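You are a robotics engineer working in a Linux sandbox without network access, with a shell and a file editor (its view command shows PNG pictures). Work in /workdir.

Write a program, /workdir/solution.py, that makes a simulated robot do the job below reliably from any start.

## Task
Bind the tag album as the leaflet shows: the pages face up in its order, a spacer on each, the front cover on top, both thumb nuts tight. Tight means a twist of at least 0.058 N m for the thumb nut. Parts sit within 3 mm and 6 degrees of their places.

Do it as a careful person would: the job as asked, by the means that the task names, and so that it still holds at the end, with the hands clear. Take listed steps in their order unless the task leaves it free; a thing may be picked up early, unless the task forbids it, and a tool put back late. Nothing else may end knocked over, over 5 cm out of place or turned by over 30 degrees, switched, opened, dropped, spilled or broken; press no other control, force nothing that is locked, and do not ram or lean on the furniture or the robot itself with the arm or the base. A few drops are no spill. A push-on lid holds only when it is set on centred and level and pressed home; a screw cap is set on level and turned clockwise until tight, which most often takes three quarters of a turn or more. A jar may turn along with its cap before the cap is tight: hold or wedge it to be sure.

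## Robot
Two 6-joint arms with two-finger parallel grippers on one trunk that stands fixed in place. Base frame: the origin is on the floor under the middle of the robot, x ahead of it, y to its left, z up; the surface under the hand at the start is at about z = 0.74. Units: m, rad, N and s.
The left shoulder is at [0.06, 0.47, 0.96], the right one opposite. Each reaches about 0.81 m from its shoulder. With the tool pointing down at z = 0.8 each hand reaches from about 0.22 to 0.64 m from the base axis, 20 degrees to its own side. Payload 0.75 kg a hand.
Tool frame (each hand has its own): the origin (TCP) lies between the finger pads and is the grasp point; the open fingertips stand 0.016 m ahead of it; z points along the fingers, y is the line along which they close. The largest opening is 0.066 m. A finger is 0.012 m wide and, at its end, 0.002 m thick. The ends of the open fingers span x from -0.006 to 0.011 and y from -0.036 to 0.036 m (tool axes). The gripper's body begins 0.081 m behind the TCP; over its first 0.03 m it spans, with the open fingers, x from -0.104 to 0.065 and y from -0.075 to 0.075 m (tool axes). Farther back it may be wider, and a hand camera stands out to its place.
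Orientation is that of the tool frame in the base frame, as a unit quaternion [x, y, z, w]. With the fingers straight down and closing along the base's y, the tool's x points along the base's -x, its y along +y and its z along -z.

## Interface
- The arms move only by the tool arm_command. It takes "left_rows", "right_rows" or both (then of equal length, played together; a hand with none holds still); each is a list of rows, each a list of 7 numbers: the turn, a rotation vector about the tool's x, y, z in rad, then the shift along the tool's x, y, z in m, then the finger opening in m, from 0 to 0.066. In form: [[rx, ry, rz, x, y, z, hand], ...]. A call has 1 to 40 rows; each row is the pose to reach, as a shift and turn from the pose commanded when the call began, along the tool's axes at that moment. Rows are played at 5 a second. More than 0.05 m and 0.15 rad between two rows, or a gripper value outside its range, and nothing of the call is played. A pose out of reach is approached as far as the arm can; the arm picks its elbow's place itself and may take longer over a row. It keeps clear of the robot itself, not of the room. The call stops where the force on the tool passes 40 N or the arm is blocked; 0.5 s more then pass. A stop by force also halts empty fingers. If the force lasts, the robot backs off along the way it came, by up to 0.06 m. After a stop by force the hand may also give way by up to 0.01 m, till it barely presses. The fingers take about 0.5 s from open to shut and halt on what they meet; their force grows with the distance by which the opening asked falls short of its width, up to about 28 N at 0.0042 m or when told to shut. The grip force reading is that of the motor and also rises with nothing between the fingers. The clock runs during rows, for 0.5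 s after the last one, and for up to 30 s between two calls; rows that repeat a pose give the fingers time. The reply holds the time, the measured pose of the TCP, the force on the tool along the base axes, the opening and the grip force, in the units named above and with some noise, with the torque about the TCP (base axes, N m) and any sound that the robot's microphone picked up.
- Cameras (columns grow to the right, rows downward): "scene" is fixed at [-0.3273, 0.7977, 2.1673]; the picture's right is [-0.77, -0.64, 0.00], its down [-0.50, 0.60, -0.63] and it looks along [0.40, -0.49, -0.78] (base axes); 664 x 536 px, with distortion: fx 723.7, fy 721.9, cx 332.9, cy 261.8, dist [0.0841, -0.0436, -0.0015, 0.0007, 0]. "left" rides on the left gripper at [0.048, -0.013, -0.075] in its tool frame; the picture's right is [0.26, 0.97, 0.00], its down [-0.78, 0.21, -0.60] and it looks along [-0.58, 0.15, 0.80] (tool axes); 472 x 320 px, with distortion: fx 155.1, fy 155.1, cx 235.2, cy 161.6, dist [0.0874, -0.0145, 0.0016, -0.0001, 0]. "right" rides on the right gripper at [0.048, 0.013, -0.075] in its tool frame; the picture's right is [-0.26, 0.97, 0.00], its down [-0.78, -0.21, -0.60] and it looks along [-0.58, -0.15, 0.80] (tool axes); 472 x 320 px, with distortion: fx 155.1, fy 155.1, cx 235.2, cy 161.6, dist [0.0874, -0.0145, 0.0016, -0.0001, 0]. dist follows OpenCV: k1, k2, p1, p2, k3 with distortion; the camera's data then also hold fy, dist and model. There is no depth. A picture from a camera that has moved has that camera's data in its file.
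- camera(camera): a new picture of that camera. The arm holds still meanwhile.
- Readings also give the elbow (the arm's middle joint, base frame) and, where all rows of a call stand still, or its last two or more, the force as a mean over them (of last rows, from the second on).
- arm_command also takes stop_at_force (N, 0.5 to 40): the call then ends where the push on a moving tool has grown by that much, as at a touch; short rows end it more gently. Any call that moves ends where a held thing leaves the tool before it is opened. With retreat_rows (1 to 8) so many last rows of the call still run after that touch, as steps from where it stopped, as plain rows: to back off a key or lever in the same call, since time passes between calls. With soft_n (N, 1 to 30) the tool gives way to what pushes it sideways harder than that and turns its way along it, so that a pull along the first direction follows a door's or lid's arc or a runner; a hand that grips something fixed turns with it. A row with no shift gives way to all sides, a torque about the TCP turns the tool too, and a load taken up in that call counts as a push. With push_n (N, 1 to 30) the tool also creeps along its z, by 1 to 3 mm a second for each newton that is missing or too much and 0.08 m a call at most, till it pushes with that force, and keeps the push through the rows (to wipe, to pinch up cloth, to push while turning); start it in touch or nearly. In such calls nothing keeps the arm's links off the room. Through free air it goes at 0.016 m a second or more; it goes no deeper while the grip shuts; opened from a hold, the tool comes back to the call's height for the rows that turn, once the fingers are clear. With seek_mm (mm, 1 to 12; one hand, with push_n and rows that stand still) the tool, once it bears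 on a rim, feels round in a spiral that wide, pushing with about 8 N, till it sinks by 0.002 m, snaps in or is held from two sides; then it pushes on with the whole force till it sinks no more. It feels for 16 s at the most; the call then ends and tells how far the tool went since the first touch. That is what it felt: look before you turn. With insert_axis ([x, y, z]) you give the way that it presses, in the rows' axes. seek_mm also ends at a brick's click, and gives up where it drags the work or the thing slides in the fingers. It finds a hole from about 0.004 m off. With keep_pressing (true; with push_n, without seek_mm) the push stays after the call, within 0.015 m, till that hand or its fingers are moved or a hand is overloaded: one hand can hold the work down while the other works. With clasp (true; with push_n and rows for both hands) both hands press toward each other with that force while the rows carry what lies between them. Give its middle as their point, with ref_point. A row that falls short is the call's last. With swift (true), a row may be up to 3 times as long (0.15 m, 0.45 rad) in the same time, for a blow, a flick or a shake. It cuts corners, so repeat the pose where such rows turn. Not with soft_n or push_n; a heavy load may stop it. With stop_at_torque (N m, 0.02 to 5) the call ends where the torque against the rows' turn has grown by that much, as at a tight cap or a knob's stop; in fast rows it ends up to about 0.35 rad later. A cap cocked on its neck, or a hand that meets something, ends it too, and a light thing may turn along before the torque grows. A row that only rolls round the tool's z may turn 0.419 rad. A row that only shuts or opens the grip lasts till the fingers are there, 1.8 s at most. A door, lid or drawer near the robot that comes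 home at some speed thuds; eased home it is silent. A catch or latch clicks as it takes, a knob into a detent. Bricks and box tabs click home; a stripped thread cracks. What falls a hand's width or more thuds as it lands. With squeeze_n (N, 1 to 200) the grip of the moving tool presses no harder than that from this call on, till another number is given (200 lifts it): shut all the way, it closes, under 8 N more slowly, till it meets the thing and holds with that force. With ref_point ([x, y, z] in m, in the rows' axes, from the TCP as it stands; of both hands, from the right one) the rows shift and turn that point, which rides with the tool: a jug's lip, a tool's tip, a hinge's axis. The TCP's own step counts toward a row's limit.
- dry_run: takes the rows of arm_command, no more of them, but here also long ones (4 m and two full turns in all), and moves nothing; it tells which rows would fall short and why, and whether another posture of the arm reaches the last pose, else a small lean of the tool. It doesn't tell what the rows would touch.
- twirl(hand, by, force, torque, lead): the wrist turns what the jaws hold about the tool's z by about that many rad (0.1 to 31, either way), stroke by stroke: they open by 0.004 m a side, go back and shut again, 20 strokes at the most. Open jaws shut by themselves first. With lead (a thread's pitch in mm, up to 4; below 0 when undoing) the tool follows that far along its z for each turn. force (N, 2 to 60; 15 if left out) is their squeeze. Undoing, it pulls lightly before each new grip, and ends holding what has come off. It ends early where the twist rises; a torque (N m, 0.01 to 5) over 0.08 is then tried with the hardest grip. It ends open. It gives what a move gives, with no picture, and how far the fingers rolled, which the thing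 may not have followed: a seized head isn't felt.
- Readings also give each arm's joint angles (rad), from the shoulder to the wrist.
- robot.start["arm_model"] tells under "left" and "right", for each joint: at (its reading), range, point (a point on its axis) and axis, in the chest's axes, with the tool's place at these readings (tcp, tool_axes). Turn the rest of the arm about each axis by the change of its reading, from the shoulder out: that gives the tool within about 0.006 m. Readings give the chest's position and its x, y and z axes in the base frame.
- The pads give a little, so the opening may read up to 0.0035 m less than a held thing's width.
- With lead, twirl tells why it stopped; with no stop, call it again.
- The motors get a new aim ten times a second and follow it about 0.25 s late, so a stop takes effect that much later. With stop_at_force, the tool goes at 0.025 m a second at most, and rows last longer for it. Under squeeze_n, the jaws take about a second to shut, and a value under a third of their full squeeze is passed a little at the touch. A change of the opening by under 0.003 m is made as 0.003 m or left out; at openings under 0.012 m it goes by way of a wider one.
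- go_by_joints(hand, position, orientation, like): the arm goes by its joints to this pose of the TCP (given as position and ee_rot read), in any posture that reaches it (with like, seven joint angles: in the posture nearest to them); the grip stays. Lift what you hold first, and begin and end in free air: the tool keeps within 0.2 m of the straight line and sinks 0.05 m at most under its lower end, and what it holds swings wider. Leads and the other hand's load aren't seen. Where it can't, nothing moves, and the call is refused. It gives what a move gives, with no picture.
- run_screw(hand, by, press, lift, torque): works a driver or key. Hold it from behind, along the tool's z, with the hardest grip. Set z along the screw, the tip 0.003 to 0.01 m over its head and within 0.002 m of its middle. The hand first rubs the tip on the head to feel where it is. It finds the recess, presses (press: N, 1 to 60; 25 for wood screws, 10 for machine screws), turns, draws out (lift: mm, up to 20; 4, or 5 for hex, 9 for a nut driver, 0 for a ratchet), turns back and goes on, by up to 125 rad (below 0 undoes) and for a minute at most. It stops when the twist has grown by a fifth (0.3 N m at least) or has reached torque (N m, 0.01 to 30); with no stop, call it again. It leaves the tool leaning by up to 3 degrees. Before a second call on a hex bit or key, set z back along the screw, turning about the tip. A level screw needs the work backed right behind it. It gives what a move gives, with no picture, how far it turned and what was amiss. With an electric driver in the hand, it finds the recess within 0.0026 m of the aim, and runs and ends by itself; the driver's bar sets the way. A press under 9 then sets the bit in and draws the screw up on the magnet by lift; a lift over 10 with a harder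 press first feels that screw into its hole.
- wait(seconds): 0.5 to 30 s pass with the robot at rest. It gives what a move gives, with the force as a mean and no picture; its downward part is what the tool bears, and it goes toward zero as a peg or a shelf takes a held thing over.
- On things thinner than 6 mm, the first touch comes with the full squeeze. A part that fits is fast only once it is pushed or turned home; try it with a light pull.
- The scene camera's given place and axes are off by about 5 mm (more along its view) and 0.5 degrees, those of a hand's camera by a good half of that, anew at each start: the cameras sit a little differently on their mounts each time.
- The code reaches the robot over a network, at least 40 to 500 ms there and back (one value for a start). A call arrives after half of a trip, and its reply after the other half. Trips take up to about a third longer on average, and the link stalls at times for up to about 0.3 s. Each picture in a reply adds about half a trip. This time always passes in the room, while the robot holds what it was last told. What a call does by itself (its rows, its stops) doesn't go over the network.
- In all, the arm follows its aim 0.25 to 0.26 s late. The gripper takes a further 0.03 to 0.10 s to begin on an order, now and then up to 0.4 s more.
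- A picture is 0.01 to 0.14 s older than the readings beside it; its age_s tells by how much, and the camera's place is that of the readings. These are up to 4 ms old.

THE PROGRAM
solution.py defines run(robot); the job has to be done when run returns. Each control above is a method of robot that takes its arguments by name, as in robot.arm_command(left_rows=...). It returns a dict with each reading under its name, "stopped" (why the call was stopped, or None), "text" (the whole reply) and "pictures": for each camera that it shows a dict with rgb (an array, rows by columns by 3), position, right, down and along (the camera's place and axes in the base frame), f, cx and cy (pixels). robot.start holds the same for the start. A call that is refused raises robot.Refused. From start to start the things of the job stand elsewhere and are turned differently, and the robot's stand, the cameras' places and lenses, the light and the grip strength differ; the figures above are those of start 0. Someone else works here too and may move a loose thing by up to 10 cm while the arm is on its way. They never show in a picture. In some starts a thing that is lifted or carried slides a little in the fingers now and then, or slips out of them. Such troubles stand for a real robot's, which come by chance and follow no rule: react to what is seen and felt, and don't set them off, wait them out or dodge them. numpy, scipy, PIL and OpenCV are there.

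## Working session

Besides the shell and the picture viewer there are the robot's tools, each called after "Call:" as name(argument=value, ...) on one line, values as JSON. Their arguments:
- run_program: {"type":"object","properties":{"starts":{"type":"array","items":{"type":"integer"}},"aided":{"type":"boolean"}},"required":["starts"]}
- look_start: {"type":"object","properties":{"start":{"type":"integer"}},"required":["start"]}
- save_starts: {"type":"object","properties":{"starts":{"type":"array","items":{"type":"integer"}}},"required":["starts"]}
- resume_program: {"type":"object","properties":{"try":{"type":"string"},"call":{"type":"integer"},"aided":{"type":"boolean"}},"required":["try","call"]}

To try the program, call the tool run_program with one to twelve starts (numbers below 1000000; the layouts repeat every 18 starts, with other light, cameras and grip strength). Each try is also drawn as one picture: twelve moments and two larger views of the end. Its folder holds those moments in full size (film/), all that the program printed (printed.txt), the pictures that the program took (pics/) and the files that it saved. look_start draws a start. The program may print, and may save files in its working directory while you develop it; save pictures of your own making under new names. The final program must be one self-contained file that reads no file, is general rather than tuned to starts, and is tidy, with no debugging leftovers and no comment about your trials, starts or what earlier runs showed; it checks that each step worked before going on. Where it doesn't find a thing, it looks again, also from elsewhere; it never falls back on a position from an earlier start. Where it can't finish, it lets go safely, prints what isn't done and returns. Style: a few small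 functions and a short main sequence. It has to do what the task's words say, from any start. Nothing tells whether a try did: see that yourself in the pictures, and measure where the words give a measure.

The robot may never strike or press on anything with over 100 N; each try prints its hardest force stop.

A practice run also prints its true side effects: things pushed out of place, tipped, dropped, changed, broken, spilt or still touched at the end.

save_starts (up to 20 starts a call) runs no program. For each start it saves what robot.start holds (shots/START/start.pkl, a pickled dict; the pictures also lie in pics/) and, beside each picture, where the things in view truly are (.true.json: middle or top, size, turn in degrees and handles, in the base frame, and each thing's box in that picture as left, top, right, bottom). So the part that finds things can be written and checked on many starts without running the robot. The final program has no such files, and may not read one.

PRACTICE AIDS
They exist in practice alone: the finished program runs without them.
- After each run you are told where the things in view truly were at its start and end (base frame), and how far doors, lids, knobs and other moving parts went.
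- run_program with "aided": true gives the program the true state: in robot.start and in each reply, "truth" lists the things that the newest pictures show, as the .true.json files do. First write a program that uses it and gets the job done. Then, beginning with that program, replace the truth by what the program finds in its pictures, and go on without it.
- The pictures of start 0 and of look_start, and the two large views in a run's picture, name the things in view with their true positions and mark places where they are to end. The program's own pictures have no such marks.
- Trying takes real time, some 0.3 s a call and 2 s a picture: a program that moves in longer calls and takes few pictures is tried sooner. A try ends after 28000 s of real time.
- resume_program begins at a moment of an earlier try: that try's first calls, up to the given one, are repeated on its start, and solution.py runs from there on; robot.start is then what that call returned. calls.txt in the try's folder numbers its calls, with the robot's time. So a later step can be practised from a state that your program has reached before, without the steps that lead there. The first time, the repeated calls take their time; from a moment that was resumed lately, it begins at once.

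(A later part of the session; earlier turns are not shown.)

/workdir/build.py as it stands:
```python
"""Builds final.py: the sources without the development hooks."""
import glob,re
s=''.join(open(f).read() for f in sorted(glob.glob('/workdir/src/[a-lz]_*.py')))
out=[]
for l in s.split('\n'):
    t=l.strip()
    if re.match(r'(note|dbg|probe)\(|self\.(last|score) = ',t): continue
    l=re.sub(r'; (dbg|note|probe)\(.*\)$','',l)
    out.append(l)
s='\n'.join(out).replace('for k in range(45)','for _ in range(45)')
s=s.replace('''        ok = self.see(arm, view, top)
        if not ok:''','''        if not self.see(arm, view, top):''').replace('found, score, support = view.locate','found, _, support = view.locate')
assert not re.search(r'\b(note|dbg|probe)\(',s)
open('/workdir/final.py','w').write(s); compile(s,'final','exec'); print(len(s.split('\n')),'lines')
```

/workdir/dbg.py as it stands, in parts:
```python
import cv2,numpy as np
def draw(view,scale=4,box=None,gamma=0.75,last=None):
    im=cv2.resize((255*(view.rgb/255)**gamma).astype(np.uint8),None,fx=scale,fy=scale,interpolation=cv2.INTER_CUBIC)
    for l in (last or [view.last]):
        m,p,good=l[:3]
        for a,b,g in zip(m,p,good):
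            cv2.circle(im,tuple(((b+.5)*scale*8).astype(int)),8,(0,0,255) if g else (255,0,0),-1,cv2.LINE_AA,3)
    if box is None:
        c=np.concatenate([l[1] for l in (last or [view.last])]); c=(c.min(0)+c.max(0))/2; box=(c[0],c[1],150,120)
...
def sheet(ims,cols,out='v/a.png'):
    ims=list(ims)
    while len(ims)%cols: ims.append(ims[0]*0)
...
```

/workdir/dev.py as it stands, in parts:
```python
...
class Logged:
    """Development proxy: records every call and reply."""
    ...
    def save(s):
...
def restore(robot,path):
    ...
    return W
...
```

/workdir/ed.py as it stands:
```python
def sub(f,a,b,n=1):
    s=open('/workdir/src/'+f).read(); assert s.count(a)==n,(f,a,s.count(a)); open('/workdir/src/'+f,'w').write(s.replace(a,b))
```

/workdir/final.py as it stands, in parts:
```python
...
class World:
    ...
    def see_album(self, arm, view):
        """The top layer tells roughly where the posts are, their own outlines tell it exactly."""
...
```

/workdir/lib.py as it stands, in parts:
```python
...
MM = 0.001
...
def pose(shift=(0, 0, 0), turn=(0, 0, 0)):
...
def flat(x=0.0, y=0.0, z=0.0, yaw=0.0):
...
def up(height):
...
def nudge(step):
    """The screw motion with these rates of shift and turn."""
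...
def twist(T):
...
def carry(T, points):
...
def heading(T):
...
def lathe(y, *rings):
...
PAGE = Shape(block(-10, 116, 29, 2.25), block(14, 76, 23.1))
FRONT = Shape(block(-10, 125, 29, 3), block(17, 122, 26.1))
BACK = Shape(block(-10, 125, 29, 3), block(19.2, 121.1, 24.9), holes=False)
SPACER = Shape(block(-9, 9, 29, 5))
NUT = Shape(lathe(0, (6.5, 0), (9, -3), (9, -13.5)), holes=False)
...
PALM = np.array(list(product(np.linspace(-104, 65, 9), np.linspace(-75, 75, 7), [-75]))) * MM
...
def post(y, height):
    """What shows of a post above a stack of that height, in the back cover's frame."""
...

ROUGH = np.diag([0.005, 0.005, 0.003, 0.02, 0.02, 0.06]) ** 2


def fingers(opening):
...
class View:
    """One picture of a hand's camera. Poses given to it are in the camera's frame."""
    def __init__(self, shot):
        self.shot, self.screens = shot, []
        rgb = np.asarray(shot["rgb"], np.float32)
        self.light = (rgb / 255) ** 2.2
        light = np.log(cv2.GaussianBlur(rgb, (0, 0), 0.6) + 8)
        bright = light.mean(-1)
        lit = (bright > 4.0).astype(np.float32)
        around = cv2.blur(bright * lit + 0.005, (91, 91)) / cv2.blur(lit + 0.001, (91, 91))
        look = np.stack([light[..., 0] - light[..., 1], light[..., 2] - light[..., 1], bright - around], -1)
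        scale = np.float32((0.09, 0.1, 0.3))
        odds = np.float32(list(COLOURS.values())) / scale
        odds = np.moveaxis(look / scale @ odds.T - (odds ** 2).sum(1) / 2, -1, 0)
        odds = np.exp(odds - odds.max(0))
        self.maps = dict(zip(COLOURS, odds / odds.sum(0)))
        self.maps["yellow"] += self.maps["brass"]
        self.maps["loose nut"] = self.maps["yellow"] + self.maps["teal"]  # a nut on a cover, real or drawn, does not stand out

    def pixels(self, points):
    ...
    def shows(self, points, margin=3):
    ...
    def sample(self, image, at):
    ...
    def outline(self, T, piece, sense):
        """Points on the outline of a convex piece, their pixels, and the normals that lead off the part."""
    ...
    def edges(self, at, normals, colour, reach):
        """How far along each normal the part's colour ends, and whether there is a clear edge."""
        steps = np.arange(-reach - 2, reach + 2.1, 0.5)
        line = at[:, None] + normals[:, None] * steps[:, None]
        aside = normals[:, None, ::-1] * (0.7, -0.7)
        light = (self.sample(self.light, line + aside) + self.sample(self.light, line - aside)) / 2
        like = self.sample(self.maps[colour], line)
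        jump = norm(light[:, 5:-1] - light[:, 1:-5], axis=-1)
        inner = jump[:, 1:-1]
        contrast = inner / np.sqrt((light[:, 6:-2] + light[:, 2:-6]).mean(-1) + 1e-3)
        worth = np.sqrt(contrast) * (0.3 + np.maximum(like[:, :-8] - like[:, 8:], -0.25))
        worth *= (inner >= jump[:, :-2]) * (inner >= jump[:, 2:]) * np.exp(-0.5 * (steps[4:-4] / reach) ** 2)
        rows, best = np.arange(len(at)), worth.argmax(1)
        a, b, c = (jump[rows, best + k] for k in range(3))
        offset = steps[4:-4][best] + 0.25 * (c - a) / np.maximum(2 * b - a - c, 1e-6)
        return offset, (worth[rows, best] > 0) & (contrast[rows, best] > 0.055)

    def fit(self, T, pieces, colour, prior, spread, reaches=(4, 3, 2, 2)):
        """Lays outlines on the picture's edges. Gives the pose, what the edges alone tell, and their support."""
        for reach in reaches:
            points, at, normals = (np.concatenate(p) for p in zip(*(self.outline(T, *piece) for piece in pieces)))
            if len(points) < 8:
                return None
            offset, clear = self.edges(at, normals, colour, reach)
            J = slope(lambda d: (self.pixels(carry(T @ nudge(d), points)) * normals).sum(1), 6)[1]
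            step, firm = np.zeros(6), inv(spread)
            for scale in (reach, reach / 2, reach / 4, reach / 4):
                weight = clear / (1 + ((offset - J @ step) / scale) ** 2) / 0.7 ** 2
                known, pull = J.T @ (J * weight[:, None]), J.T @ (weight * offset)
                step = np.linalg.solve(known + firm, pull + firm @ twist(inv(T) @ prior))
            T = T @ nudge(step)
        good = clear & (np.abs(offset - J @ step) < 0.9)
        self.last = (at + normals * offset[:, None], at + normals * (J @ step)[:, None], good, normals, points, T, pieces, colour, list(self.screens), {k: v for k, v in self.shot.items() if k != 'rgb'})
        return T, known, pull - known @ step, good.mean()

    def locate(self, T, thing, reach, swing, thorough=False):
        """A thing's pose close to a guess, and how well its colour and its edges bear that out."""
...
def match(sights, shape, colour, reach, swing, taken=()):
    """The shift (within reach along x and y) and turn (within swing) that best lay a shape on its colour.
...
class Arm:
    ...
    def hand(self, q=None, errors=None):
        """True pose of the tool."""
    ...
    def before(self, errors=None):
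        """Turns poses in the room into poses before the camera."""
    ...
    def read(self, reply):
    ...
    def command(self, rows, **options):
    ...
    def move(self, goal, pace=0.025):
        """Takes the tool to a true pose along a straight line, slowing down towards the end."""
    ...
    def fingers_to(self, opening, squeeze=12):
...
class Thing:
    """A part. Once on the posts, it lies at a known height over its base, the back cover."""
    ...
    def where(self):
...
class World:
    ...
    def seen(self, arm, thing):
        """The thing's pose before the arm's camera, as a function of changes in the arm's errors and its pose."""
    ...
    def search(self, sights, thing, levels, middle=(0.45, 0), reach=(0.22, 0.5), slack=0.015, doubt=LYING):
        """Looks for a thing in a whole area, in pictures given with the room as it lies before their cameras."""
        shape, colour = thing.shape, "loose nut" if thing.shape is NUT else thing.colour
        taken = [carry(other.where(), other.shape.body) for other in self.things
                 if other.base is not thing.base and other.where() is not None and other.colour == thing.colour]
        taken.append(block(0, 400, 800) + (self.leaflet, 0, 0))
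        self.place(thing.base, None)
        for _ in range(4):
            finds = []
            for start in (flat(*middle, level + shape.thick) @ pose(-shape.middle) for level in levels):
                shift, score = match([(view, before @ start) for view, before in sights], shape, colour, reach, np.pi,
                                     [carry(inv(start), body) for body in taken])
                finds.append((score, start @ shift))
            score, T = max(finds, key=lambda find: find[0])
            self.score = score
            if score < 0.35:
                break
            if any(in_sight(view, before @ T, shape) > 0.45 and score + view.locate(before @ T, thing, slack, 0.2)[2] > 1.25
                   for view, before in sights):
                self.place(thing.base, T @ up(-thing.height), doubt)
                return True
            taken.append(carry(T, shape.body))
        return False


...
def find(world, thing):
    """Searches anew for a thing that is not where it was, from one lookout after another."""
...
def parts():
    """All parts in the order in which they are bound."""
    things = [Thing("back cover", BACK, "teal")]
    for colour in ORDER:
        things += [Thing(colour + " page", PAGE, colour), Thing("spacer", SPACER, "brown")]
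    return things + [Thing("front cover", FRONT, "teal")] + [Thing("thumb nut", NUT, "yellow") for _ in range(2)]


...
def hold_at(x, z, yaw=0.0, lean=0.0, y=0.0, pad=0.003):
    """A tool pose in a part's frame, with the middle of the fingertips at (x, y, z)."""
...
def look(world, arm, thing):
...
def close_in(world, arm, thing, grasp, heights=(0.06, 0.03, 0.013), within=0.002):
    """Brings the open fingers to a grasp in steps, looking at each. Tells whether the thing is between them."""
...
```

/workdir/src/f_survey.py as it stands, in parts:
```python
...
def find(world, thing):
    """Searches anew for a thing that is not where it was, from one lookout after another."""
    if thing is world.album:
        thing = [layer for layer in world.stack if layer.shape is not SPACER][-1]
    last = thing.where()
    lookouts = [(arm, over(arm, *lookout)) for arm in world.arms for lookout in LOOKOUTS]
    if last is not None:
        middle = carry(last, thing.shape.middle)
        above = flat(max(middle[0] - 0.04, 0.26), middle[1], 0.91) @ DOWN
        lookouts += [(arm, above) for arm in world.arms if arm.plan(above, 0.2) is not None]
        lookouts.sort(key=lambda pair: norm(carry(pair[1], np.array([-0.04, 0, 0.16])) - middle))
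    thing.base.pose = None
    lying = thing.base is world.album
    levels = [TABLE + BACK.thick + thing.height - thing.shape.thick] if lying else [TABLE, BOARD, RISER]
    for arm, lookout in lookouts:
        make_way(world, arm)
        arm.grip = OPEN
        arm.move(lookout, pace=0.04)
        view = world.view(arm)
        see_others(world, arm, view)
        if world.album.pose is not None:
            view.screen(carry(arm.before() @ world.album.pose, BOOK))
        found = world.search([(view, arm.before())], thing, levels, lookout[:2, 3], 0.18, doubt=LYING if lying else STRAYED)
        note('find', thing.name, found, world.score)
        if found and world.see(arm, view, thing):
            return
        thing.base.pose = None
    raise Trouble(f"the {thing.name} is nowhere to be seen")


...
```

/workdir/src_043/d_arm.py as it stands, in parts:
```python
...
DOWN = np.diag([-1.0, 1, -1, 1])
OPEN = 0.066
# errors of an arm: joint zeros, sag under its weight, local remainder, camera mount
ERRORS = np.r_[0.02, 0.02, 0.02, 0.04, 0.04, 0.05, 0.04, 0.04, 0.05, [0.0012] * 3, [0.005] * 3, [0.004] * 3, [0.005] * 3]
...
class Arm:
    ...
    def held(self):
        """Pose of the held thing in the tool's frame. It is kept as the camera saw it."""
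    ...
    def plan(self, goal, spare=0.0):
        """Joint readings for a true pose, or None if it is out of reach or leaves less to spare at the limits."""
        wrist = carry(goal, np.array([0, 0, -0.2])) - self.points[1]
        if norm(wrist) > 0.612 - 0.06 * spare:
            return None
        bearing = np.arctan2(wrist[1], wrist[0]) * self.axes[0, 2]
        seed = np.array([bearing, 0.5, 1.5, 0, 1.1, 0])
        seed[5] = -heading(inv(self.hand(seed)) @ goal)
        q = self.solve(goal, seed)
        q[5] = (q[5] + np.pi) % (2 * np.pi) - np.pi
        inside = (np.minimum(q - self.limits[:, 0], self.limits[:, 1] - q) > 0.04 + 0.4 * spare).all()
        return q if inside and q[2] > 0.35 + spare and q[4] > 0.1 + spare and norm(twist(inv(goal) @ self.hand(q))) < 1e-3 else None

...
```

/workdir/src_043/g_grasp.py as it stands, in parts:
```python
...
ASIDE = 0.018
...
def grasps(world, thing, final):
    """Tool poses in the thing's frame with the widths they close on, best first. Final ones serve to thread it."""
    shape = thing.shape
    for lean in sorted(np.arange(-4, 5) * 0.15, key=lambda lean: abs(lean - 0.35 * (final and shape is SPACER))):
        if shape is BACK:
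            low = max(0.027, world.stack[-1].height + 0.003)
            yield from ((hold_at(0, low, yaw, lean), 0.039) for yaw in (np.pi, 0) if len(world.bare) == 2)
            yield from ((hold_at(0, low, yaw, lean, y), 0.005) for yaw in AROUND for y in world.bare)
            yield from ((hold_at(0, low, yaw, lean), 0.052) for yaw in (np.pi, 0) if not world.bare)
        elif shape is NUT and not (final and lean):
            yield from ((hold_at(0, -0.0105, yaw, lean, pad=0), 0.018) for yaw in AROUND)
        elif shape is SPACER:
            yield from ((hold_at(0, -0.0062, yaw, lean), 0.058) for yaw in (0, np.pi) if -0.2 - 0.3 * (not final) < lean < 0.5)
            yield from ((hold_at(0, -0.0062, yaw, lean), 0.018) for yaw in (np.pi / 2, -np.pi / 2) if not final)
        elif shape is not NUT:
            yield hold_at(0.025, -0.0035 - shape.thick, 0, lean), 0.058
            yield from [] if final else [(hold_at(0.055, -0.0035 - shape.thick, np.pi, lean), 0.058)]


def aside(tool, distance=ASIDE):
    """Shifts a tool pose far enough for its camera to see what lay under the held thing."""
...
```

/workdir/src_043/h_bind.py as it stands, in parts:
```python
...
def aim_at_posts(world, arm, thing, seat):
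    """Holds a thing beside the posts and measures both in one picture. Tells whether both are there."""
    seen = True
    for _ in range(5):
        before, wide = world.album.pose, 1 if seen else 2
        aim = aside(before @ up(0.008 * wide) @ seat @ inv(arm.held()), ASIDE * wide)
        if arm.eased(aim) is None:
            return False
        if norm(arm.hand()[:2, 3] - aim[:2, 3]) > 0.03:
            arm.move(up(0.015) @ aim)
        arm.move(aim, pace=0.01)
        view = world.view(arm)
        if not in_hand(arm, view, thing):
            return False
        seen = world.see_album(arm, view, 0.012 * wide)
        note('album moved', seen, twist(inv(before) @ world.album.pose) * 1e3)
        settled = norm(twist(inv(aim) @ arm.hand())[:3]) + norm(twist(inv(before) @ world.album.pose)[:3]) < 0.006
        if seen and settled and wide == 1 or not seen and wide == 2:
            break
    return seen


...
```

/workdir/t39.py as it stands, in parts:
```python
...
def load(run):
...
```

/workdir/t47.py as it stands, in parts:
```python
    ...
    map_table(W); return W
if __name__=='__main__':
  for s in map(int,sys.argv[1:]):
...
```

```bash
cd /workdir; ./tv.sh 043_start12 83 96 all | cut -c1-140; cat >> t51.py <<'E'
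    OUT=globals().setdefault('OUT',[]); im=cv2.resize(np.asarray(rgb),None,fx=4,fy=4,interpolation=cv2.INTER_CUBIC); T=arm.before()@W.stack[-1].where()
    for p in W.stack[-1].shape.pieces+[post(y,0) for y in W.bare]:
        for b in v.outline(T,*p)[1]: cv2.circle(im,tuple(((b+.5)*32).astype(int)),10,(255,0,0),-1,cv2.LINE_AA,3)
    OUT.append(im[:400,600:1300])
from dbg import sheet; sheet(OUT[:4],2)
E
python3 t51.py 043_start12 laid 84 94 2>&1 | tail -4 | cut -c1-20
```

```text
83 in hand pink page 0.95 [0.2,0.1,0.3,-15.8,3.4,3.4]
84   see top [0.1,0.0] None None
85 album moved False [-0.0,0.0,0.0,-0.0,-0.0,0.0]
86 in hand pink page 0.9 [0.2,0.0,0.4,-12.7,4.9,4.4]
87   see top [0.2,0.7] 0.98 [-0.4,-0.5,1.4,0.1,1.4,2.3]
88   see posts [0.2,0.7] 0.74 [0.0,0.0,-0.1,0.9,6.9,-1.9]
89 album moved True [0.0,-0.3,0.0,0.1,0.8,0.1]
90 in hand pink page 0.94 [0.2,0.1,0.4,-14.9,4.1,3.3]
91   see top [0.1,0.0] None None
92 album moved False [0.0,-0.0,-0.0,-0.0,-0.0,0.0]
93 in hand pink page 0.9 [0.2,-0.0,0.3,-12.1,4.8,4.7]
94   see top [0.1,0.0] None None
95 album moved False [0.0,-0.0,-0.0,-0.0,-0.0,0.0]
96 NOT THREADED pink page
84 True ['  see top 
87 True ['  see top 
91 True ['  see top 
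94 True ['  see top 
```

View /workdir/v/a.png

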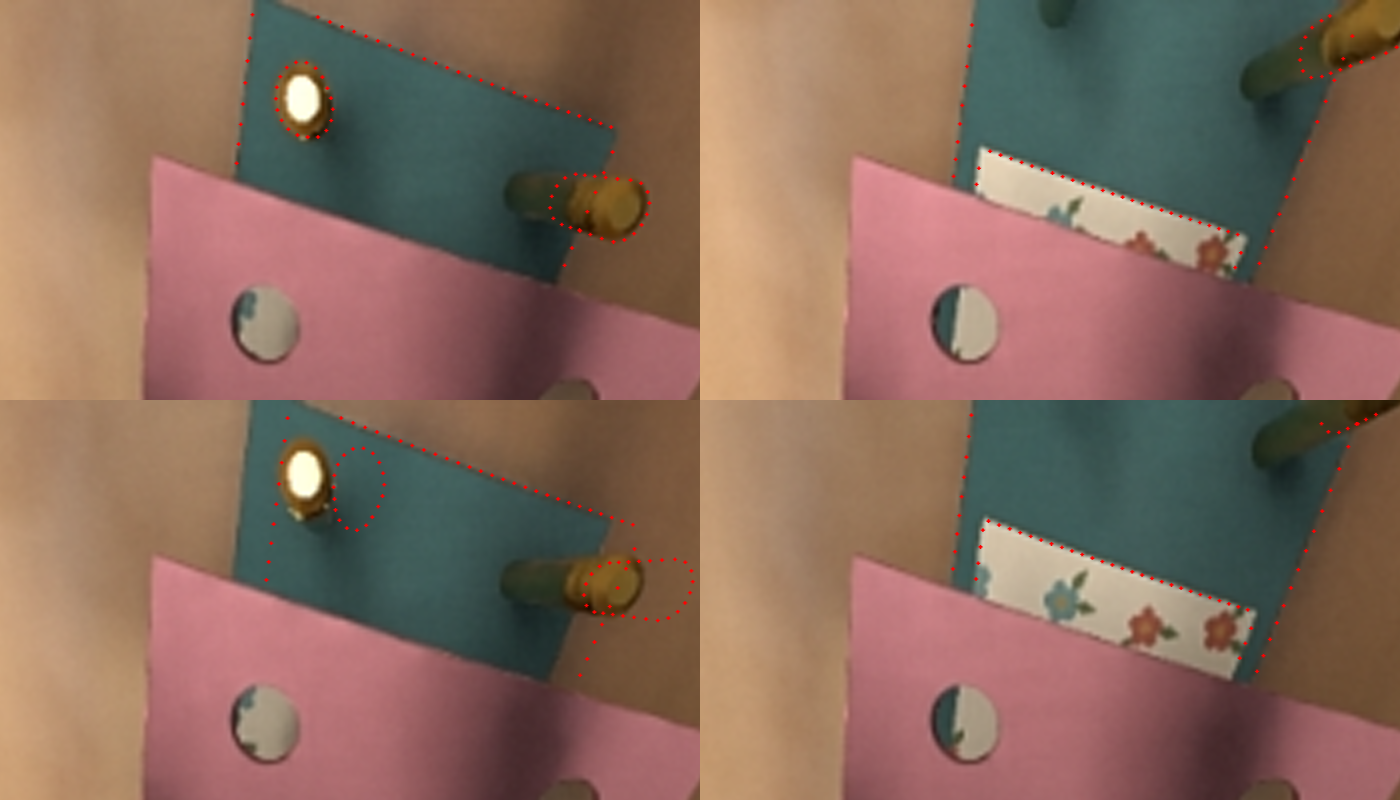

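```bash
cd /workdir; cat > t52.py <<'E'
import lib,numpy as np
from lib import *
of=View.fit
def f(s,T,pieces,colour,prior,spread,**k):
    r=of(s,T,pieces,colour,prior,spread,**k); g=globals(); g.setdefault('T0',None)
    if g['T0'] is None: g['T0']=T
    print(colour,np.round(twist(inv(T0)@T)*1e3,1).tolist(),'->',r and np.round(twist(inv(T0)@r[0])*1e3,1).tolist(),r and round(r[3],2),r and len(s.last[2])); return r
View.fit=f
exec(open('t51.py').read())
E
python3 t52.py 043_start12 laid 91 91 2>&1 | tail -14 | cut -c1-170
```

```text
teal [-0.0, -0.0, 0.0, 0.0, -0.0, 0.0] -> [1.8, -0.3, 0.7, 0.0, -2.3, 1.9] 0.43 37
teal [5.9, -0.0, 0.0, 0.0, -0.0, 0.0] -> [5.6, -0.3, -0.1, 2.2, 0.6, 80.6] 0.43 46
teal [0.9, -5.0, 0.0, 0.0, -0.0, 0.0] -> [1.2, -2.8, -0.9, 0.2, 0.2, 25.7] 0.18 34
teal [0.9, -0.0, 0.0, 0.0, -0.0, 0.0] -> [1.8, -0.3, 0.7, -0.0, -2.3, 1.6] 0.43 37
teal [0.9, 5.0, 0.0, 0.0, -0.0, 0.0] -> [3.1, 5.9, -6.3, -4.9, 0.7, 0.4] 0.67 43
teal [5.9, -5.0, 0.0, 0.0, -0.0, 0.0] -> [9.2, -4.1, 0.0, -0.5, -0.0, -68.8] 0.14 43
teal [5.9, 5.0, 0.0, 0.0, -0.0, 0.0] -> [4.3, 6.2, -8.1, -5.4, 0.1, 81.3] 0.28 47
teal [10.9, -5.0, 0.0, 0.0, -0.0, 0.0] -> [11.3, -2.7, -1.5, -0.4, -0.4, 4.1] 0.22 41
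teal [10.9, -0.0, 0.0, 0.0, -0.0, 0.0] -> [11.9, -0.3, 0.9, 0.7, 0.2, 12.1] 0.46 41
teal [10.9, 5.0, 0.0, 0.0, -0.0, 0.0] -> [11.7, 7.3, 2.3, 2.2, 0.8, 0.2] 0.26 42
teal [3.1, 5.9, -6.3, -4.9, 0.7, 0.4] -> [3.9, 5.2, -0.5, 0.1, -0.4, 0.7] 0.61 44
brass [3.9, 5.2, -0.5, 0.1, -0.5, 0.7] -> [3.8, 5.1, -1.2, 1.7, -3.0, -0.3] 0.2 44
91 True ['  see top [0.15, 0.67] 0.61 [-2.0, 5.2, -0.5, 0.1, -0.4, 0.7]', '  see posts [0.15, 0.67] 0.2 [-0.09, -0.08, -0.68, 1.65, -2.51, -1.01]']
```

```bash
cd /workdir; cat > t53.py <<'E'
import lib,numpy as np
from lib import *
oe=View.edges; N=[0]
def e(s,at,normals,colour,reach):
    o,c=oe(s,at,normals,colour,reach); N[0]+=1
    if 5<=N[0]<=6: print(reach,[(tuple(a.round().astype(int).tolist()),round(float(x),1) if k else None) for a,x,k in zip(at,o,c)][::2])
    return o,c
View.edges=e
exec(open('t51.py').read())
E
python3 t53.py 043_start12 laid 91 91 2>&1 | tail -4 | sed 's/, /,/g' | cut -c1-700
```

```text
4 [((299,38),-0.3),((295,48),2.1),((292,57),-0.2),((288,66),0.1),((209,35),0.8),((210,25),0.8),((211,14),0.9),((212,3),0.6),((223,4),None),((229,7),-3.3),((235,9),None),((241,11),None),((247,14),None),((253,16),None),((258,18),None),((264,20),None),((270,22),None),((275,24),None),((280,26),4.2),((286,28),None),((291,30),None),((296,31),None)]
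3 [((300,34),0.9),((296,45),-1.0),((293,54),-0.2),((290,63),-0.2),((209,39),0.6),((209,29),0.1),((210,18),-0.1),((210,7),-0.8),((215,6),None),((221,8),None),((228,9),-0.1),((234,11),None),((240,13),None),((245,15),None),((251,16),None),((257,18),None),((263,19),None),((268,21),None),((274,22),None),((280,24),2.6),((285,25),2.1),((291,27),1.7),((296,28),1.1)]
91 True ['  see top [0.15,0.67] 0.61 [-2.0,5.2,-0.5,0.1,-0.4,0.7]','  see posts [0.15,0.67] 0.2 [-0.09,-0.08,-0.68,1.65,-2.51,-1.01]']
```

```bash
cd /workdir; cat > t54.py <<'E'
"""benchmark of locate under perturbed guesses"""
import sys,pickle,glob,time,numpy as np,collections
from lib import *
import lib
def shape_of(pieces):
    return [s for s in (PAGE,FRONT,BACK,SPACER,NUT) if s.body.shape==pieces[0][0].shape and np.allclose(s.body,pieces[0][0]) and len(s.pieces)==len(pieces)][0]
def cases():
    rng=np.random.default_rng(0); C=[]
    for f in sorted(glob.glob('runs/043_*/fits.pkl')):
        per=collections.defaultdict(list)
        for tag,rgb,last,n in pickle.load(open(f,'rb')):
            if last is None or tag in('held','posts') or last[2].mean()<(0.8 if 'nut' not in tag else 0.6): continue
            s=shape_of(last[6]); k=('top-' if tag=='top' else '')+{PAGE:'page',FRONT:'front',BACK:'back',SPACER:'spacer',NUT:'nut'}[s]+('-hid' if len(last[8])>2 else '')
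            per[k].append((k,f[5:16],n,rgb,last[5],[PAGE,FRONT,BACK,SPACER,NUT].index(s),last[7],last[8],last[9]))
        for k,v in per.items(): C+=[v[i] for i in rng.permutation(len(v))[:3]]
    return C
if __name__=='__main__':
    if sys.argv[1]=='make': pickle.dump(cases(),open('cases.pkl','wb')); sys.exit()
    if len(sys.argv)>2: exec(open(sys.argv[2]).read())
    C=pickle.load(open('cases.pkl','rb')); rng=np.random.default_rng(1); R=collections.defaultdict(lambda:np.zeros(3,int)); t0=time.time(); sg=float(sys.argv[1])
    for k,run,n,rgb,T,si,colour,screens,shot in C:
        v=View(dict(shot,rgb=rgb)); v.screens=list(screens); s=[PAGE,FRONT,BACK,SPACER,NUT][si]
        for _ in range(2):
            G=T@nudge(rng.normal(size=6)*(sg*MM,sg*MM,0.0007,0.003,0.003,0.01*sg))
            found,score,sup=v.locate(G,Thing('',s,colour),0.012,0.12,True)
            if sup<0.55: R[k][1]+=1; continue
            p=np.array([0,0,0.]); a,b=v.pixels(carry(found,s.body)),v.pixels(carry(T,s.body)); vis=v.shows(carry(T,s.body),0)
            d=(norm(a.mean(0)-b.mean(0)) if s is NUT else norm(a-b,axis=1)[vis].max() if vis.any() else norm((inv(T)@found)[:2,3])*1e3)
            R[k][0 if d<2.5 else 2]+=1
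    print(' '.join(f'{k}:{x[0]}/{x[1]}/{x[2]}' for k,x in sorted(R.items())),'ALL ok/fail/wrong',sum(R.values()),round(time.time()-t0))
E
python3 t54.py make 2>&1 | tail -3
cat > v1.py <<'E'
def best_fit(self,starts,shape,colour,spread):
    best=(None,0.0)
    for T in starts:
        for reaches in ((4,3,2,2),(9,6,4,2,2)):
            found=self.fit(T,shape.pieces,colour,T,spread,reaches)
            if found and found[3]>1.08*best[1]: best=(found[0],found[3])
            if best[1]>0.85: return best
    return best
View.best_fit=best_fit
E
(python3 t54.py 3 2>&1 | tail -3 & python3 t54.py 3 v1.py 2>&1 | tail -3 | sed 's/^/V1 /'; wait)
```

```text
front:66/0/0 nut:66/0/0 page:72/0/0 spacer:66/0/0 top-back:72/0/0 top-back-hid:36/0/0 top-front:60/0/6 top-front-hid:26/0/2 top-page:70/0/0 top-page-hid:66/0/0 top-spacer:62/0/0 top-spacer-hid:60/0/0 ALL ok/fail/wrong [722   0   8] 162
V1 front:66/0/0 nut:64/0/2 page:72/0/0 spacer:66/0/0 top-back:72/0/0 top-back-hid:36/0/0 top-front:64/0/2 top-front-hid:26/0/2 top-page:70/0/0 top-page-hid:66/0/0 top-spacer:62/0/0 top-spacer-hid:60/0/0 ALL ok/fail/wrong [724   0   6] 176
```

```bash
cd /workdir; cat > t55.py <<'E'
import sys,pickle,glob,time,numpy as np
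from lib import *
import lib
C=[]
for f in sorted(glob.glob('runs/043_*/fits.pkl')):
    for tag,rgb,last,n in pickle.load(open(f,'rb')):
        if last is not None and tag=='thumb nut':
            v=View(dict(last[9],rgb=rgb)); v.screens=list(last[8]); T=last[5]; T=T@match([(v,T)],NUT,'yellow',0.012,0)[0]; C.append((v,T))
print(len(C))
def test(name,rings,light=None):
    body=lathe(0,*rings); S=[];D=[]
    for v,T in C:
        keep=v.light
        if light: v.light=light(keep)
        r=v.fit(T,[(body,1)],'yellow',T,ROUGH); v.light=keep
        S.append(r[3] if r else 0); D.append(twist(inv(T)@r[0])[:3]*1e3)
    S=np.array(S); print(name,rings,'mean %.3f'%S.mean(),'p10 %.2f min %.2f'%(np.percentile(S,10),S.min()),'<.55:',(S<0.55).sum(),'shift',np.mean(norm(np.array(D)[:,:2],axis=1)).round(2),'z',np.mean(D,0)[2].round(2),np.std(D,0)[2].round(2))
R0=((6.5,0),(9,-3),(9,-13.5))
test('now',R0)
test('gamma',R0,lambda l:l**0.45)
test('chroma',R0,lambda l:(l+0.004)/(l+0.004).sum(-1,keepdims=True))
test('sqrt chroma',R0,lambda l:(l+0.002)/np.sqrt((l+0.002).sum(-1,keepdims=True)))
for R in (((6.5,0),(9,-3),(9,-12)),((6.5,0),(9,-3),(8,-13.5)),((6.5,0),(9,-3),(9,-10),(7,-13.5)),((6,0),(9,-4),(9,-13.5)),((7.5,0),(9,-2),(9,-13.5))):
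    test('model',R); test('  chroma',R,lambda l:(l+0.004)/(l+0.004).sum(-1,keepdims=True))
E
python3 t55.py 2>&1 | tail -16 | cut -c1-200
```

```text
145
now ((6.5, 0), (9, -3), (9, -13.5)) mean 0.794 p10 0.58 min 0.42 <.55: 12 shift 1.12 z -0.07 1.04
gamma ((6.5, 0), (9, -3), (9, -13.5)) mean 0.888 p10 0.74 min 0.61 <.55: 0 shift 1.07 z -0.12 0.89
chroma ((6.5, 0), (9, -3), (9, -13.5)) mean 0.891 p10 0.78 min 0.70 <.55: 0 shift 1.51 z 1.53 1.96
sqrt chroma ((6.5, 0), (9, -3), (9, -13.5)) mean 0.871 p10 0.70 min 0.47 <.55: 3 shift 1.06 z 0.09 0.86
model ((6.5, 0), (9, -3), (9, -12)) mean 0.789 p10 0.58 min 0.43 <.55: 10 shift 1.62 z 0.62 1.3
  chroma ((6.5, 0), (9, -3), (9, -12)) mean 0.889 p10 0.79 min 0.61 <.55: 0 shift 2.38 z 2.91 1.9
model ((6.5, 0), (9, -3), (8, -13.5)) mean 0.783 p10 0.60 min 0.48 <.55: 7 shift 2.31 z 1.71 1.64
  chroma ((6.5, 0), (9, -3), (8, -13.5)) mean 0.922 p10 0.82 min 0.72 <.55: 0 shift 3.56 z 4.72 2.03
model ((6.5, 0), (9, -3), (9, -10), (7, -13.5)) mean 0.759 p10 0.59 min 0.41 <.55: 8 shift 2.14 z 1.25 1.87
  chroma ((6.5, 0), (9, -3), (9, -10), (7, -13.5)) mean 0.844 p10 0.70 min 0.59 <.55: 0 shift 3.44 z 4.33 2.02
model ((6, 0), (9, -4), (9, -13.5)) mean 0.791 p10 0.59 min 0.43 <.55: 12 shift 1.33 z 1.05 1.18
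  chroma ((6, 0), (9, -4), (9, -13.5)) mean 0.886 p10 0.77 min 0.57 <.55: 0 shift 1.92 z 3.09 2.04
model ((7.5, 0), (9, -2), (9, -13.5)) mean 0.792 p10 0.58 min 0.46 <.55: 10 shift 0.9 z -1.44 0.99
  chroma ((7.5, 0), (9, -2), (9, -13.5)) mean 0.887 p10 0.78 min 0.66 <.55: 0 shift 1.15 z -0.13 1.97
```

```bash
cd /workdir; python3 - <<'E'
from ed import sub
sub('c_view.py','''        self.maps["yellow"] += self.maps["brass"]
        self.maps["loose nut"] = self.maps["yellow"] + self.maps["teal"]  # a nut on a cover, real or drawn, does not stand out
''','''        self.maps["nut"] = self.maps["yellow"] = self.maps["yellow"] + self.maps["brass"]
        self.maps["loose nut"] = self.maps["nut"] + self.maps["teal"]  # one on a cover, real or drawn, does not stand out
''')
sub('c_view.py','''        like = self.sample(self.maps[colour], line)
''','''        light = light ** 0.45 if colour == "nut" else light  # its flanks are dark and its top glares
        like = self.sample(self.maps[colour], line)
''')
sub('f_survey.py','Thing("thumb nut", NUT, "yellow")','Thing("thumb nut", NUT, "nut")')
sub('e_world.py','''other.where() is not None and other.colour == thing.colour]''','''other.where() is not None
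                 and (other.colour == thing.colour or {other.colour, thing.colour} == {"nut", "yellow"})]''')
sub('c_view.py','''        for T in starts:
            found = self.fit(T, shape.pieces, colour, T, spread)
''','''        for T, reaches in ((T, reaches) for T in starts for reaches in REACHES[:1 if shape is NUT else 2]):
            found = self.fit(T, shape.pieces, colour, T, spread, reaches)
''')
sub('c_view.py','reaches=(4, 3, 2, 2)):','reaches=REACHES[0]):')
sub('c_view.py','''0.02, 0.02, 0.06]) ** 2
''','''0.02, 0.02, 0.06]) ** 2
REACHES = (4, 3, 2, 2), (9, 6, 4, 2, 2)  # how many pixels off an edge is sought, round by round
''')
E
sh mk.sh; grep -n "SNAP 10" runs/043_start13/trace.txt; cat > solution.py <<'E'
import sys
sys.path.insert(0,'/workdir')
from dev import *
from lib import *
def run(robot):
    now=robot.start; robot=Logged(robot); W=restore(robot,'/workdir/runs/043_start13/snap_10.pkl')
    for a in W.arms: a.read(now)
    nut=W.things[12]; arm=W.worker
    try:
        for pad,sq in ((0,25),(3,25),(6,25),(8,25),(-2,25),(10,25),(-3.5,25),(-5,25),(12,25),(-6.5,25)):
            g=hold_at(0,-0.0105,-heading(nut.pose),0,pad=pad*MM); arm.grip=0.038
            if not close_in(W,arm,nut,g,(0.03,0.013),0.0015): print('lost'); find(W,nut); continue
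            p0=nut.pose.copy(); a=(inv(arm.hand())@nut.pose)[:3,3]*1e3
            arm.fingers_to(0.0,sq); w=arm.width; arm.command(np.zeros((5,6))); w2=arm.width
            arm.fingers_to(0.038); ok=look(W,arm,nut); b=(inv(arm.hand())@nut.pose)[:3,3]*1e3
            print(pad,a.round(1),round(w*1e3,1),round(w2*1e3,1),ok,b.round(1))
            arm.move(up(0.03)@arm.hand())
            if not ok: find(W,nut)
    except Exception: print(traceback.format_exc()[-300:])
    robot.save()
E
```

```text
532:SNAP 10 log 532 clock None
```

Call:
resume_program(try="043_start13", call=532, aided=true)

```text
start 13: the program ran to its end; ended at 1299 s after 156 calls; force stops 0; side effects: none; picture: runs/044_start13/film.png
truly, at the start (base frame, m): back cover middle [0.488, -0.025, 0.767], turned 173.0 degrees; album page middle [0.526, 0.291, 0.76], turned -91.0 degrees; spine spacer middle [0.323, 0.166, 0.758], turned -91.0 degrees; album page middle [0.325, -0.33, 0.76], turned -90.0 degrees; spine spacer middle [0.423, 0.163, 0.758], turned -91.0 degrees; album page middle [0.326, 0.296, 0.76], turned -91.0 degrees; spine spacer middle [0.523, 0.161, 0.758], turned -91.0 degrees; album page middle [0.425, -0.33, 0.76], turned -90.0 degrees; spine spacer middle [0.325, -0.2, 0.758], turned -90.0 degrees; album page middle [0.426, 0.293, 0.76], turned -91.0 degrees; spine spacer middle [0.425, -0.2, 0.758], turned -90.0 degrees; front cover middle [0.525, -0.33, 0.757], turned -90.0 degrees; thumb nut middle [0.516, -0.191, 0.755], turned 89.0 degrees; thumb nut middle [0.552, -0.205, 0.755], turned 90.0 degrees; cover board middle [0.425, -0.295, 0.748], turned -90.0 degrees; page board middle [0.425, 0.258, 0.748], turned -91.0 degrees
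truly, at the end (base frame, m): back cover middle [0.306, 0.036, 0.767], turned 86.0 degrees; album page middle [0.307, 0.036, 0.746], turned 86.0 degrees; spine spacer middle [0.303, -0.022, 0.748], turned -94.0 degrees; album page middle [0.307, 0.036, 0.754], turned 86.0 degrees; spine spacer middle [0.303, -0.021, 0.77], turned -93.0 degrees; album page middle [0.307, 0.036, 0.761], turned 86.0 degrees; spine spacer middle [0.303, -0.022, 0.755], turned -94.0 degrees; album page middle [0.307, 0.035, 0.768], turned 86.0 degrees; spine spacer middle [0.302, -0.022, 0.777], turned -94.0 degrees; album page middle [0.308, 0.036, 0.775], turned 85.0 degrees; spine spacer middle [0.303, -0.02, 0.762], turned 86.0 degrees; front cover middle [0.306, 0.035, 0.78], turned 86.0 degrees; thumb nut middle [0.516, -0.192, 0.755], turned 89.0 degrees; thumb nut middle [0.523, -0.211, 0.755], turned 109.0 degrees; cover board middle [0.425, -0.295, 0.748], turned -90.0 degrees; page board middle [0.425, 0.258, 0.748], turned -91.0 degrees
0 [-0.2  0.4  4.9] 17.1 17.1 True [-0.2  0.3  2.7]
3 [0.9 0.8 2.9] 16.8 16.8 True [ 1.7 -0.4  1.7]
6 [4.3 0.7 3.9] 16.8 16.8 True [ 4.3 -0.   2.9]
8 [6.6 0.7 4.5] 17.1 17.1 True [ 6.9 -0.2  4.2]
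-2 [-3.   0.2  1.8] 15.4 15.4 True [-5.6 -0.8  1.6]
10 [9.4 0.7 4.6] 16.1 16.1 True [10.7  0.1  4. ]
-3.5 [-5.3  1.1  2.3] 15.0 15.0 True [-5.6 -0.1  2.2]
-5 [-4.8 -0.1  5.7] 15.7 15.7 True [-4.4 -0.1  5. ]
12 [10.4  0.9  2.7] 0.0 0.0 False [11.7  0.2  1.9]
lost
```

```bash
cd /workdir; python3 - <<'E'
from ed import sub
sub('g_grasp.py','hold_at(0, -0.0105, yaw, lean, pad=0), 0.018','hold_at(0, -0.0105, yaw, lean), 0.018')
sub('d_arm.py','if norm(wrist) > 0.612 - 0.06 * spare:','if norm(wrist) > 0.612 - 0.06 * spare or carry(goal, PALM)[:, 0].min() < TRUNK + 0.05 * spare:')
sub('d_arm.py','OPEN = 0.066\n','OPEN, TRUNK = 0.066, 0.14\n')
sub('f_survey.py','''        above = flat(max(middle[0] - 0.04, 0.26), middle[1], 0.91) @ DOWN
        lookouts += [(arm, above) for arm in world.arms if arm.plan(above, 0.2) is not None]
''','''        above = [flat(max(middle[0] - back, 0.26), middle[1], 0.91) @ DOWN for back in (0.04, 0.13)]
        lookouts += [(arm, tool) for arm in world.arms for tool in above if arm.plan(tool, 0.2) is not None]
''')
sub('f_survey.py','lookout[:2, 3], 0.18,','lookout[:2, 3], 0.22,')
sub('h_bind.py','''        aim = aside(before @ up(0.008 * wide) @ seat @ inv(arm.held()), ASIDE * wide)''','''        aim = aside(before @ up(0.008 if seen else 0.03) @ seat @ inv(arm.held()), ASIDE if seen else 0.028)''')
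E
sh mk.sh; cat > t56.py <<'E'
"""things that moved while no hand was near"""
import pickle,glob,sys,numpy as np
for f in sorted(sum((glob.glob(f'runs/{r}*/log.pkl') for r in sys.argv[1:]),[])):
    L=pickle.load(open(f,'rb')); seen=[]; hands=[]; out=[]
    for i,(n,k,c) in enumerate(L):
        for s in('left','right'):
            if s+'_position' in c and c[s+'_position'][2]<0.815: hands.append(c[s+'_position'][:2])
        for t in c.get('truth') or []:
            p=np.array(t['centre'])
            if any(a==t['name'] and np.linalg.norm(p-b)<0.004 for a,b in seen): continue
            seen.append((t['name'],p))
            if i>32 and t['name'] in('album page','spine spacer','front cover','back cover','thumb nut') and (not hands or np.linalg.norm(np.array(hands)-p[:2],axis=1).min()>0.075) and p[2]<0.775: out.append((i,t['name'],t['centre']))
    print(f[5:16],out[:3])
E
python3 t56.py 035 043 2>&1 | tail -30 | cut -c1-200
```

```text
035_start0/ []
035_start1/ []
035_start10 []
035_start12 []
035_start13 []
035_start15 []
035_start16 []
035_start2/ []
035_start5/ []
035_start6/ []
035_start8/ []
035_start9/ []
043_start11 []
043_start12 []
043_start13 []
043_start14 []
043_start15 []
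043_start16 []
043_start3/ []
043_start4/ []
043_start5/ []
043_start6/ []
043_start7/ []
043_start9/ []
```

```bash
cd /workdir; cat > t57.py <<'E'
"""how far the nuts turn in the last strokes"""
import glob,re,sys
for f in sorted(sum((glob.glob(f'runs/{r}*/trace.txt') for r in sys.argv[1:]),[])):
    out=[]; L=open(f).read().split('\n'); rows=[]
    for l in L:
        if 'STOPPED' in l and 'torque' in l: rows.append(re.search(r'row (\d+)',l).group(1))
        if l.startswith('stroke'): w=l.split()[-1]
        if 'PROBE' in l: last=re.findall(r'\], ([\d.]+)\)',l); z=sorted(zip(re.findall(r'\(\[([\d.]+),',l),last)); last='/'.join(str(round(float(a))) for _,a in z)
        if l.startswith('tighten'): out.append(f"{l[8:]} r{','.join(rows)} w{w} [{last}]"); rows=[]
    print(f[5:16],' | '.join(out))
E
python3 t57.py 043 2>&1 | cut -c1-220; grep -n "def aim_at_posts" -A 22 src/h_bind.py | tail -19
```

```text
043_start11 -0.02 25 r12,7 w16.4 [153] | 0.02 27 r8,7 w16.4 [277/154] | -0.02 2 r10,7 w17.0 [276/96] | 0.02 1 r7,7 w16.4 [263/97]
043_start12 -0.02 25 r12,7 w16.7 [60]
043_start13 -0.02 26 r11,7,7 w16.4 [8] | 0.02 25 r16,7 w16.4 [37/8] | -0.02 1 r7,7 w16.4 [37/8]
043_start14 -0.02 26 r11,7,7 w16.7 [236] | 0.02 25 r10,7 w16.1 [78/235] | -0.02 1 r7,7 w16.1 [78/226]
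043_start15 -0.02 27 r12,11,7,7 w16.4 [13] | 0.02 25 r15,7 w16.1 [44/13] | -0.02 1 r7,7 w16.8 [43/12]
043_start16 -0.02 25 r11,7 w16.4 [206] | 0.02 25 r10,7 w16.4 [299/207] | -0.02 2 r8,7 w16.4 [299/166] | 0.02 1 r7,7 w16.8 [295/166]
043_start3/ -0.02 25 r8,7 w16.5 [263] | 0.02 27 r10,7 w16.3 [263/262] | -0.02 2 r8,7 w16.3 [263/203] | 0.02 1 r8,7 w16.6 [264/203]
043_start4/ -0.02 26 r7,7 w16.4 [157] | 0.02 25 r13,7 w16.6 [60/157] | -0.02 1 r10,7 w16.9 [60/150]
043_start5/ -0.02 28 r9,7 w16.3 [194] | 0.02 26 r9,7 w16.1 [359/195] | -0.02 1 r8,7 w16.7 [359/195]
043_start6/ -0.02 25 r10,7 w16.8 [80]
043_start7/ -0.02 26 r6,7 w16.2 [25] | 0.02 26 r13,8,7 w16.9 [342/26] | -0.02 1 r9,7 w16.9 [342/25]
043_start9/ 
60-        before, wide = world.album.pose, 1 if seen else 2
61-        aim = aside(before @ up(0.008 if seen else 0.03) @ seat @ inv(arm.held()), ASIDE if seen else 0.028)
62-        if arm.eased(aim) is None:
63-            return False
64-        if norm(arm.hand()[:2, 3] - aim[:2, 3]) > 0.03:
65-            arm.move(up(0.015) @ aim)
66-        arm.move(aim, pace=0.01)
67-        view = world.view(arm)
68-        if not in_hand(arm, view, thing):
69-            return False
70-        seen = world.see_album(arm, view, 0.012 * wide)
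71-        note('album moved', seen, twist(inv(before) @ world.album.pose) * 1e3)
72-        settled = norm(twist(inv(aim) @ arm.hand())[:3]) + norm(twist(inv(before) @ world.album.pose)[:3]) < 0.006
73-        if seen and settled and wide == 1 or not seen and wide == 2:
74-            break
75-    return seen
76-
77-
78-def lower(world, arm, thing, goal):
```

```bash
cd /workdir; python3 - <<'E' 2>&1 | tail -14
import pickle,glob,numpy as np
for f in sorted(glob.glob('runs/043*/log.pkl')):
    L=pickle.load(open(f,'rb'))
    g=[c['right_grasp_force'] for n,k,c in L if k.get('squeeze_n')==200]
    t=[round(c['right_ft_torque'][2],2) for n,k,c in L if 'torque' in (c.get('stopped') or '')]
    if g: print(f[5:16],np.median(g),t)
E
python3 - <<'E'
from ed import sub
sub('h_bind.py','''    seen = True
    for _ in range(5):
        before, wide = world.album.pose, 1 if seen else 2
        aim = aside(before @ up(0.008 if seen else 0.03) @ seat @ inv(arm.held()), ASIDE if seen else 0.028)
''','''    seen = True
    for _ in range(5):
        before, close = world.album.pose, seen
        height, distance, reach = (0.008, ASIDE, 0.012) if close else (0.03, 0.028, 0.025)
        aim = aside(before @ up(height) @ seat @ inv(arm.held()), distance)
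''')
sub('h_bind.py','see_album(arm, view, 0.012 * wide)','see_album(arm, view, reach)')
sub('h_bind.py','if seen and settled and wide == 1 or not seen and wide == 2:','if seen == close and (settled or not seen):')
E
sed -i 's/ok = self.see(arm, view, top)$/ok = self.see(arm, view, top, reach)/; s/if not self.see(arm, view, top):/if not self.see(arm, view, top, reach):/; s/\.replace(.for k in range(45).,.for _ in range(45).)//' build.py; sh mk.sh; python3 build.py; grep -n "def see_album" -A 9 final.py; python3 -m pyflakes final.py 2>&1 | head
```

```text
043_start11 29.1 [-0.05, -0.04, -0.07, -0.03, -0.04, -0.04, -0.05, -0.03]
043_start12 23.0 [-0.05, -0.01]
043_start13 26.9 [0.02, 0.0, -0.04, -0.04, -0.08, 0.01, -0.03]
043_start14 33.0 [-0.03, -0.09, -0.05, -0.01, -0.02, -0.09, -0.05]
043_start15 33.0 [-0.05, -0.04, -0.02, -0.04, -0.08, -0.08, -0.01, -0.04]
043_start16 33.0 [-0.09, -0.04, -0.08, -0.07, -0.05, -0.05, -0.06, -0.09]
043_start3/ 23.0 [-0.08, -0.04, -0.09, -0.11, -0.04, -0.11, -0.04, -0.16]
043_start4/ 33.05 [-0.03, -0.03, -0.02, -0.01, -0.08, -0.08]
043_start5/ 33.0 [-0.1, -0.05, -0.08, -0.06, 0.0, -0.04]
043_start6/ 21.9 [-0.05, -0.04]
043_start7/ 33.1 [-0.05, -0.01, -0.04, -0.07, -0.09, -0.05, -0.08]
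1211 lines
599:    def see_album(self, arm, view, reach=0.012):
600-        """The top layer tells roughly where the posts are, their own outlines tell it exactly."""
601-        top = self.stack[-1]
602-        if not self.see(arm, view, top, reach):
603-            return False
604-        if self.bare:
605-            self.absorb(view, *self.seen(arm, self.album), arm.before() @ self.album.pose,
606-                        [post(y, top.height) for y in self.bare], "brass", 0.4, reaches=(3, 2, 2))
607-        return True
608-
python3.13: No module named pyflakes
```

```bash
cd /workdir; cp final.py solution.py
```

```text
(no output)
```

Call:
run_program(starts=[117,228])

```text
start 117: the program ran to its end; ended at 2509 s after 1223 calls; force stops 1, the hardest at 42 N; side effects: none; picture: runs/045_start117/film.png
truly, at the start (base frame, m): back cover middle [0.423, -0.061, 0.767], turned -99.0 degrees; album page middle [0.507, 0.239, 0.76], turned -91.0 degrees; spine spacer middle [0.304, 0.113, 0.758], turned -91.0 degrees; album page middle [0.3, -0.385, 0.76], turned -87.0 degrees; spine spacer middle [0.404, 0.111, 0.758], turned -91.0 degrees; album page middle [0.307, 0.243, 0.76], turned -91.0 degrees; spine spacer middle [0.504, 0.109, 0.758], turned -91.0 degrees; album page middle [0.4, -0.38, 0.76], turned -87.0 degrees; spine spacer middle [0.293, -0.256, 0.758], turned -87.0 degrees; album page middle [0.407, 0.241, 0.76], turned -91.0 degrees; spine spacer middle [0.393, -0.25, 0.758], turned -87.0 degrees; front cover middle [0.499, -0.375, 0.757], turned -87.0 degrees; thumb nut middle [0.468, -0.251, 0.755], turned 93.0 degrees; thumb nut middle [0.52, -0.249, 0.755], turned 93.0 degrees; page board middle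 [0.406, 0.206, 0.748], turned -91.0 degrees; cover board middle [0.398, -0.345, 0.748], turned -87.0 degrees
truly, at the end (base frame, m): back cover middle [0.3, 0.008, 0.767], turned 63.0 degrees; album page middle [0.299, 0.008, 0.746], turned 63.0 degrees; spine spacer middle [0.274, -0.043, 0.748], turned -117.0 degrees; album page middle [0.299, 0.008, 0.754], turned 64.0 degrees; spine spacer middle [0.274, -0.043, 0.763], turned -115.0 degrees; album page middle [0.297, 0.009, 0.761], turned 65.0 degrees; spine spacer middle [0.273, -0.042, 0.777], turned -117.0 degrees; album page middle [0.298, 0.009, 0.769], turned 65.0 degrees; spine spacer middle [0.273, -0.043, 0.77], turned -117.0 degrees; album page middle [0.298, 0.009, 0.776], turned 63.0 degrees; spine spacer middle [0.273, -0.043, 0.755], turned -116.0 degrees; front cover middle [0.299, 0.009, 0.781], turned 63.0 degrees; thumb nut middle [0.259, -0.035, 0.79], turned -118.0 degrees; thumb nut middle [0.289, -0.05, 0.79], turned -92.0 degrees; cover board middle [0.398, -0.345, 0.748], turned -87.0 degrees; page board middle [0.407, 0.206, 0.748], turned -91.0 degrees

start 228: the program ran to its end; ended at 1980 s after 978 calls; force stops 0; side effects: none; picture: runs/045_start228/film.png
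truly, at the start (base frame, m): back cover middle [0.403, 0.025, 0.767], turned -22.0 degrees; album page middle [0.541, 0.34, 0.76], turned -95.0 degrees; spine spacer middle [0.331, 0.228, 0.758], turned -95.0 degrees; album page middle [0.344, -0.274, 0.76], turned -93.0 degrees; spine spacer middle [0.431, 0.219, 0.758], turned -95.0 degrees; album page middle [0.342, 0.357, 0.76], turned -95.0 degrees; spine spacer middle [0.53, 0.211, 0.758], turned -95.0 degrees; album page middle [0.443, -0.28, 0.76], turned -93.0 degrees; spine spacer middle [0.352, -0.144, 0.758], turned -93.0 degrees; album page middle [0.442, 0.349, 0.76], turned -95.0 degrees; spine spacer middle [0.451, -0.15, 0.758], turned -93.0 degrees; front cover middle [0.543, -0.286, 0.757], turned -93.0 degrees; thumb nut middle [0.526, -0.16, 0.755], turned 87.0 degrees; thumb nut middle [0.593, -0.144, 0.755], turned -90.0 degrees; page board middle [0.439, 0.314, 0.748], turned -95.0 degrees; cover board middle [0.446, -0.245, 0.748], turned -93.0 degrees
truly, at the end (base frame, m): album page middle [0.338, 0.029, 0.746], turned 73.0 degrees; spine spacer middle [0.321, -0.026, 0.748], turned -107.0 degrees; album page middle [0.337, 0.03, 0.754], turned 74.0 degrees; spine spacer middle [0.321, -0.025, 0.755], turned -106.0 degrees; album page middle [0.337, 0.03, 0.761], turned 74.0 degrees; spine spacer middle [0.32, -0.025, 0.77], turned -107.0 degrees; album page middle [0.338, 0.03, 0.769], turned 73.0 degrees; album page middle [0.337, 0.03, 0.776], turned 73.0 degrees; front cover middle [0.337, 0.03, 0.781], turned 72.0 degrees; thumb nut middle [0.337, -0.03, 0.79], turned 61.0 degrees; thumb nut middle [0.304, -0.02, 0.79], turned -91.0 degrees; page board middle [0.439, 0.314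, 0.748], turned -95.0 degrees; cover board middle [0.446, -0.245, 0.748], turned -93.0 degrees; tea towel middle [0.625, 0.567, 0.761], its own corners [[0.507, 0.638, 0.747], [0.507, 0.482, 0.759], [0.743, 0.496, 0.747], [0.742, 0.637, 0.747]], 32% lying open; linen tray middle [0.625, 0.565, 0.76], turned -90.0 degrees
```

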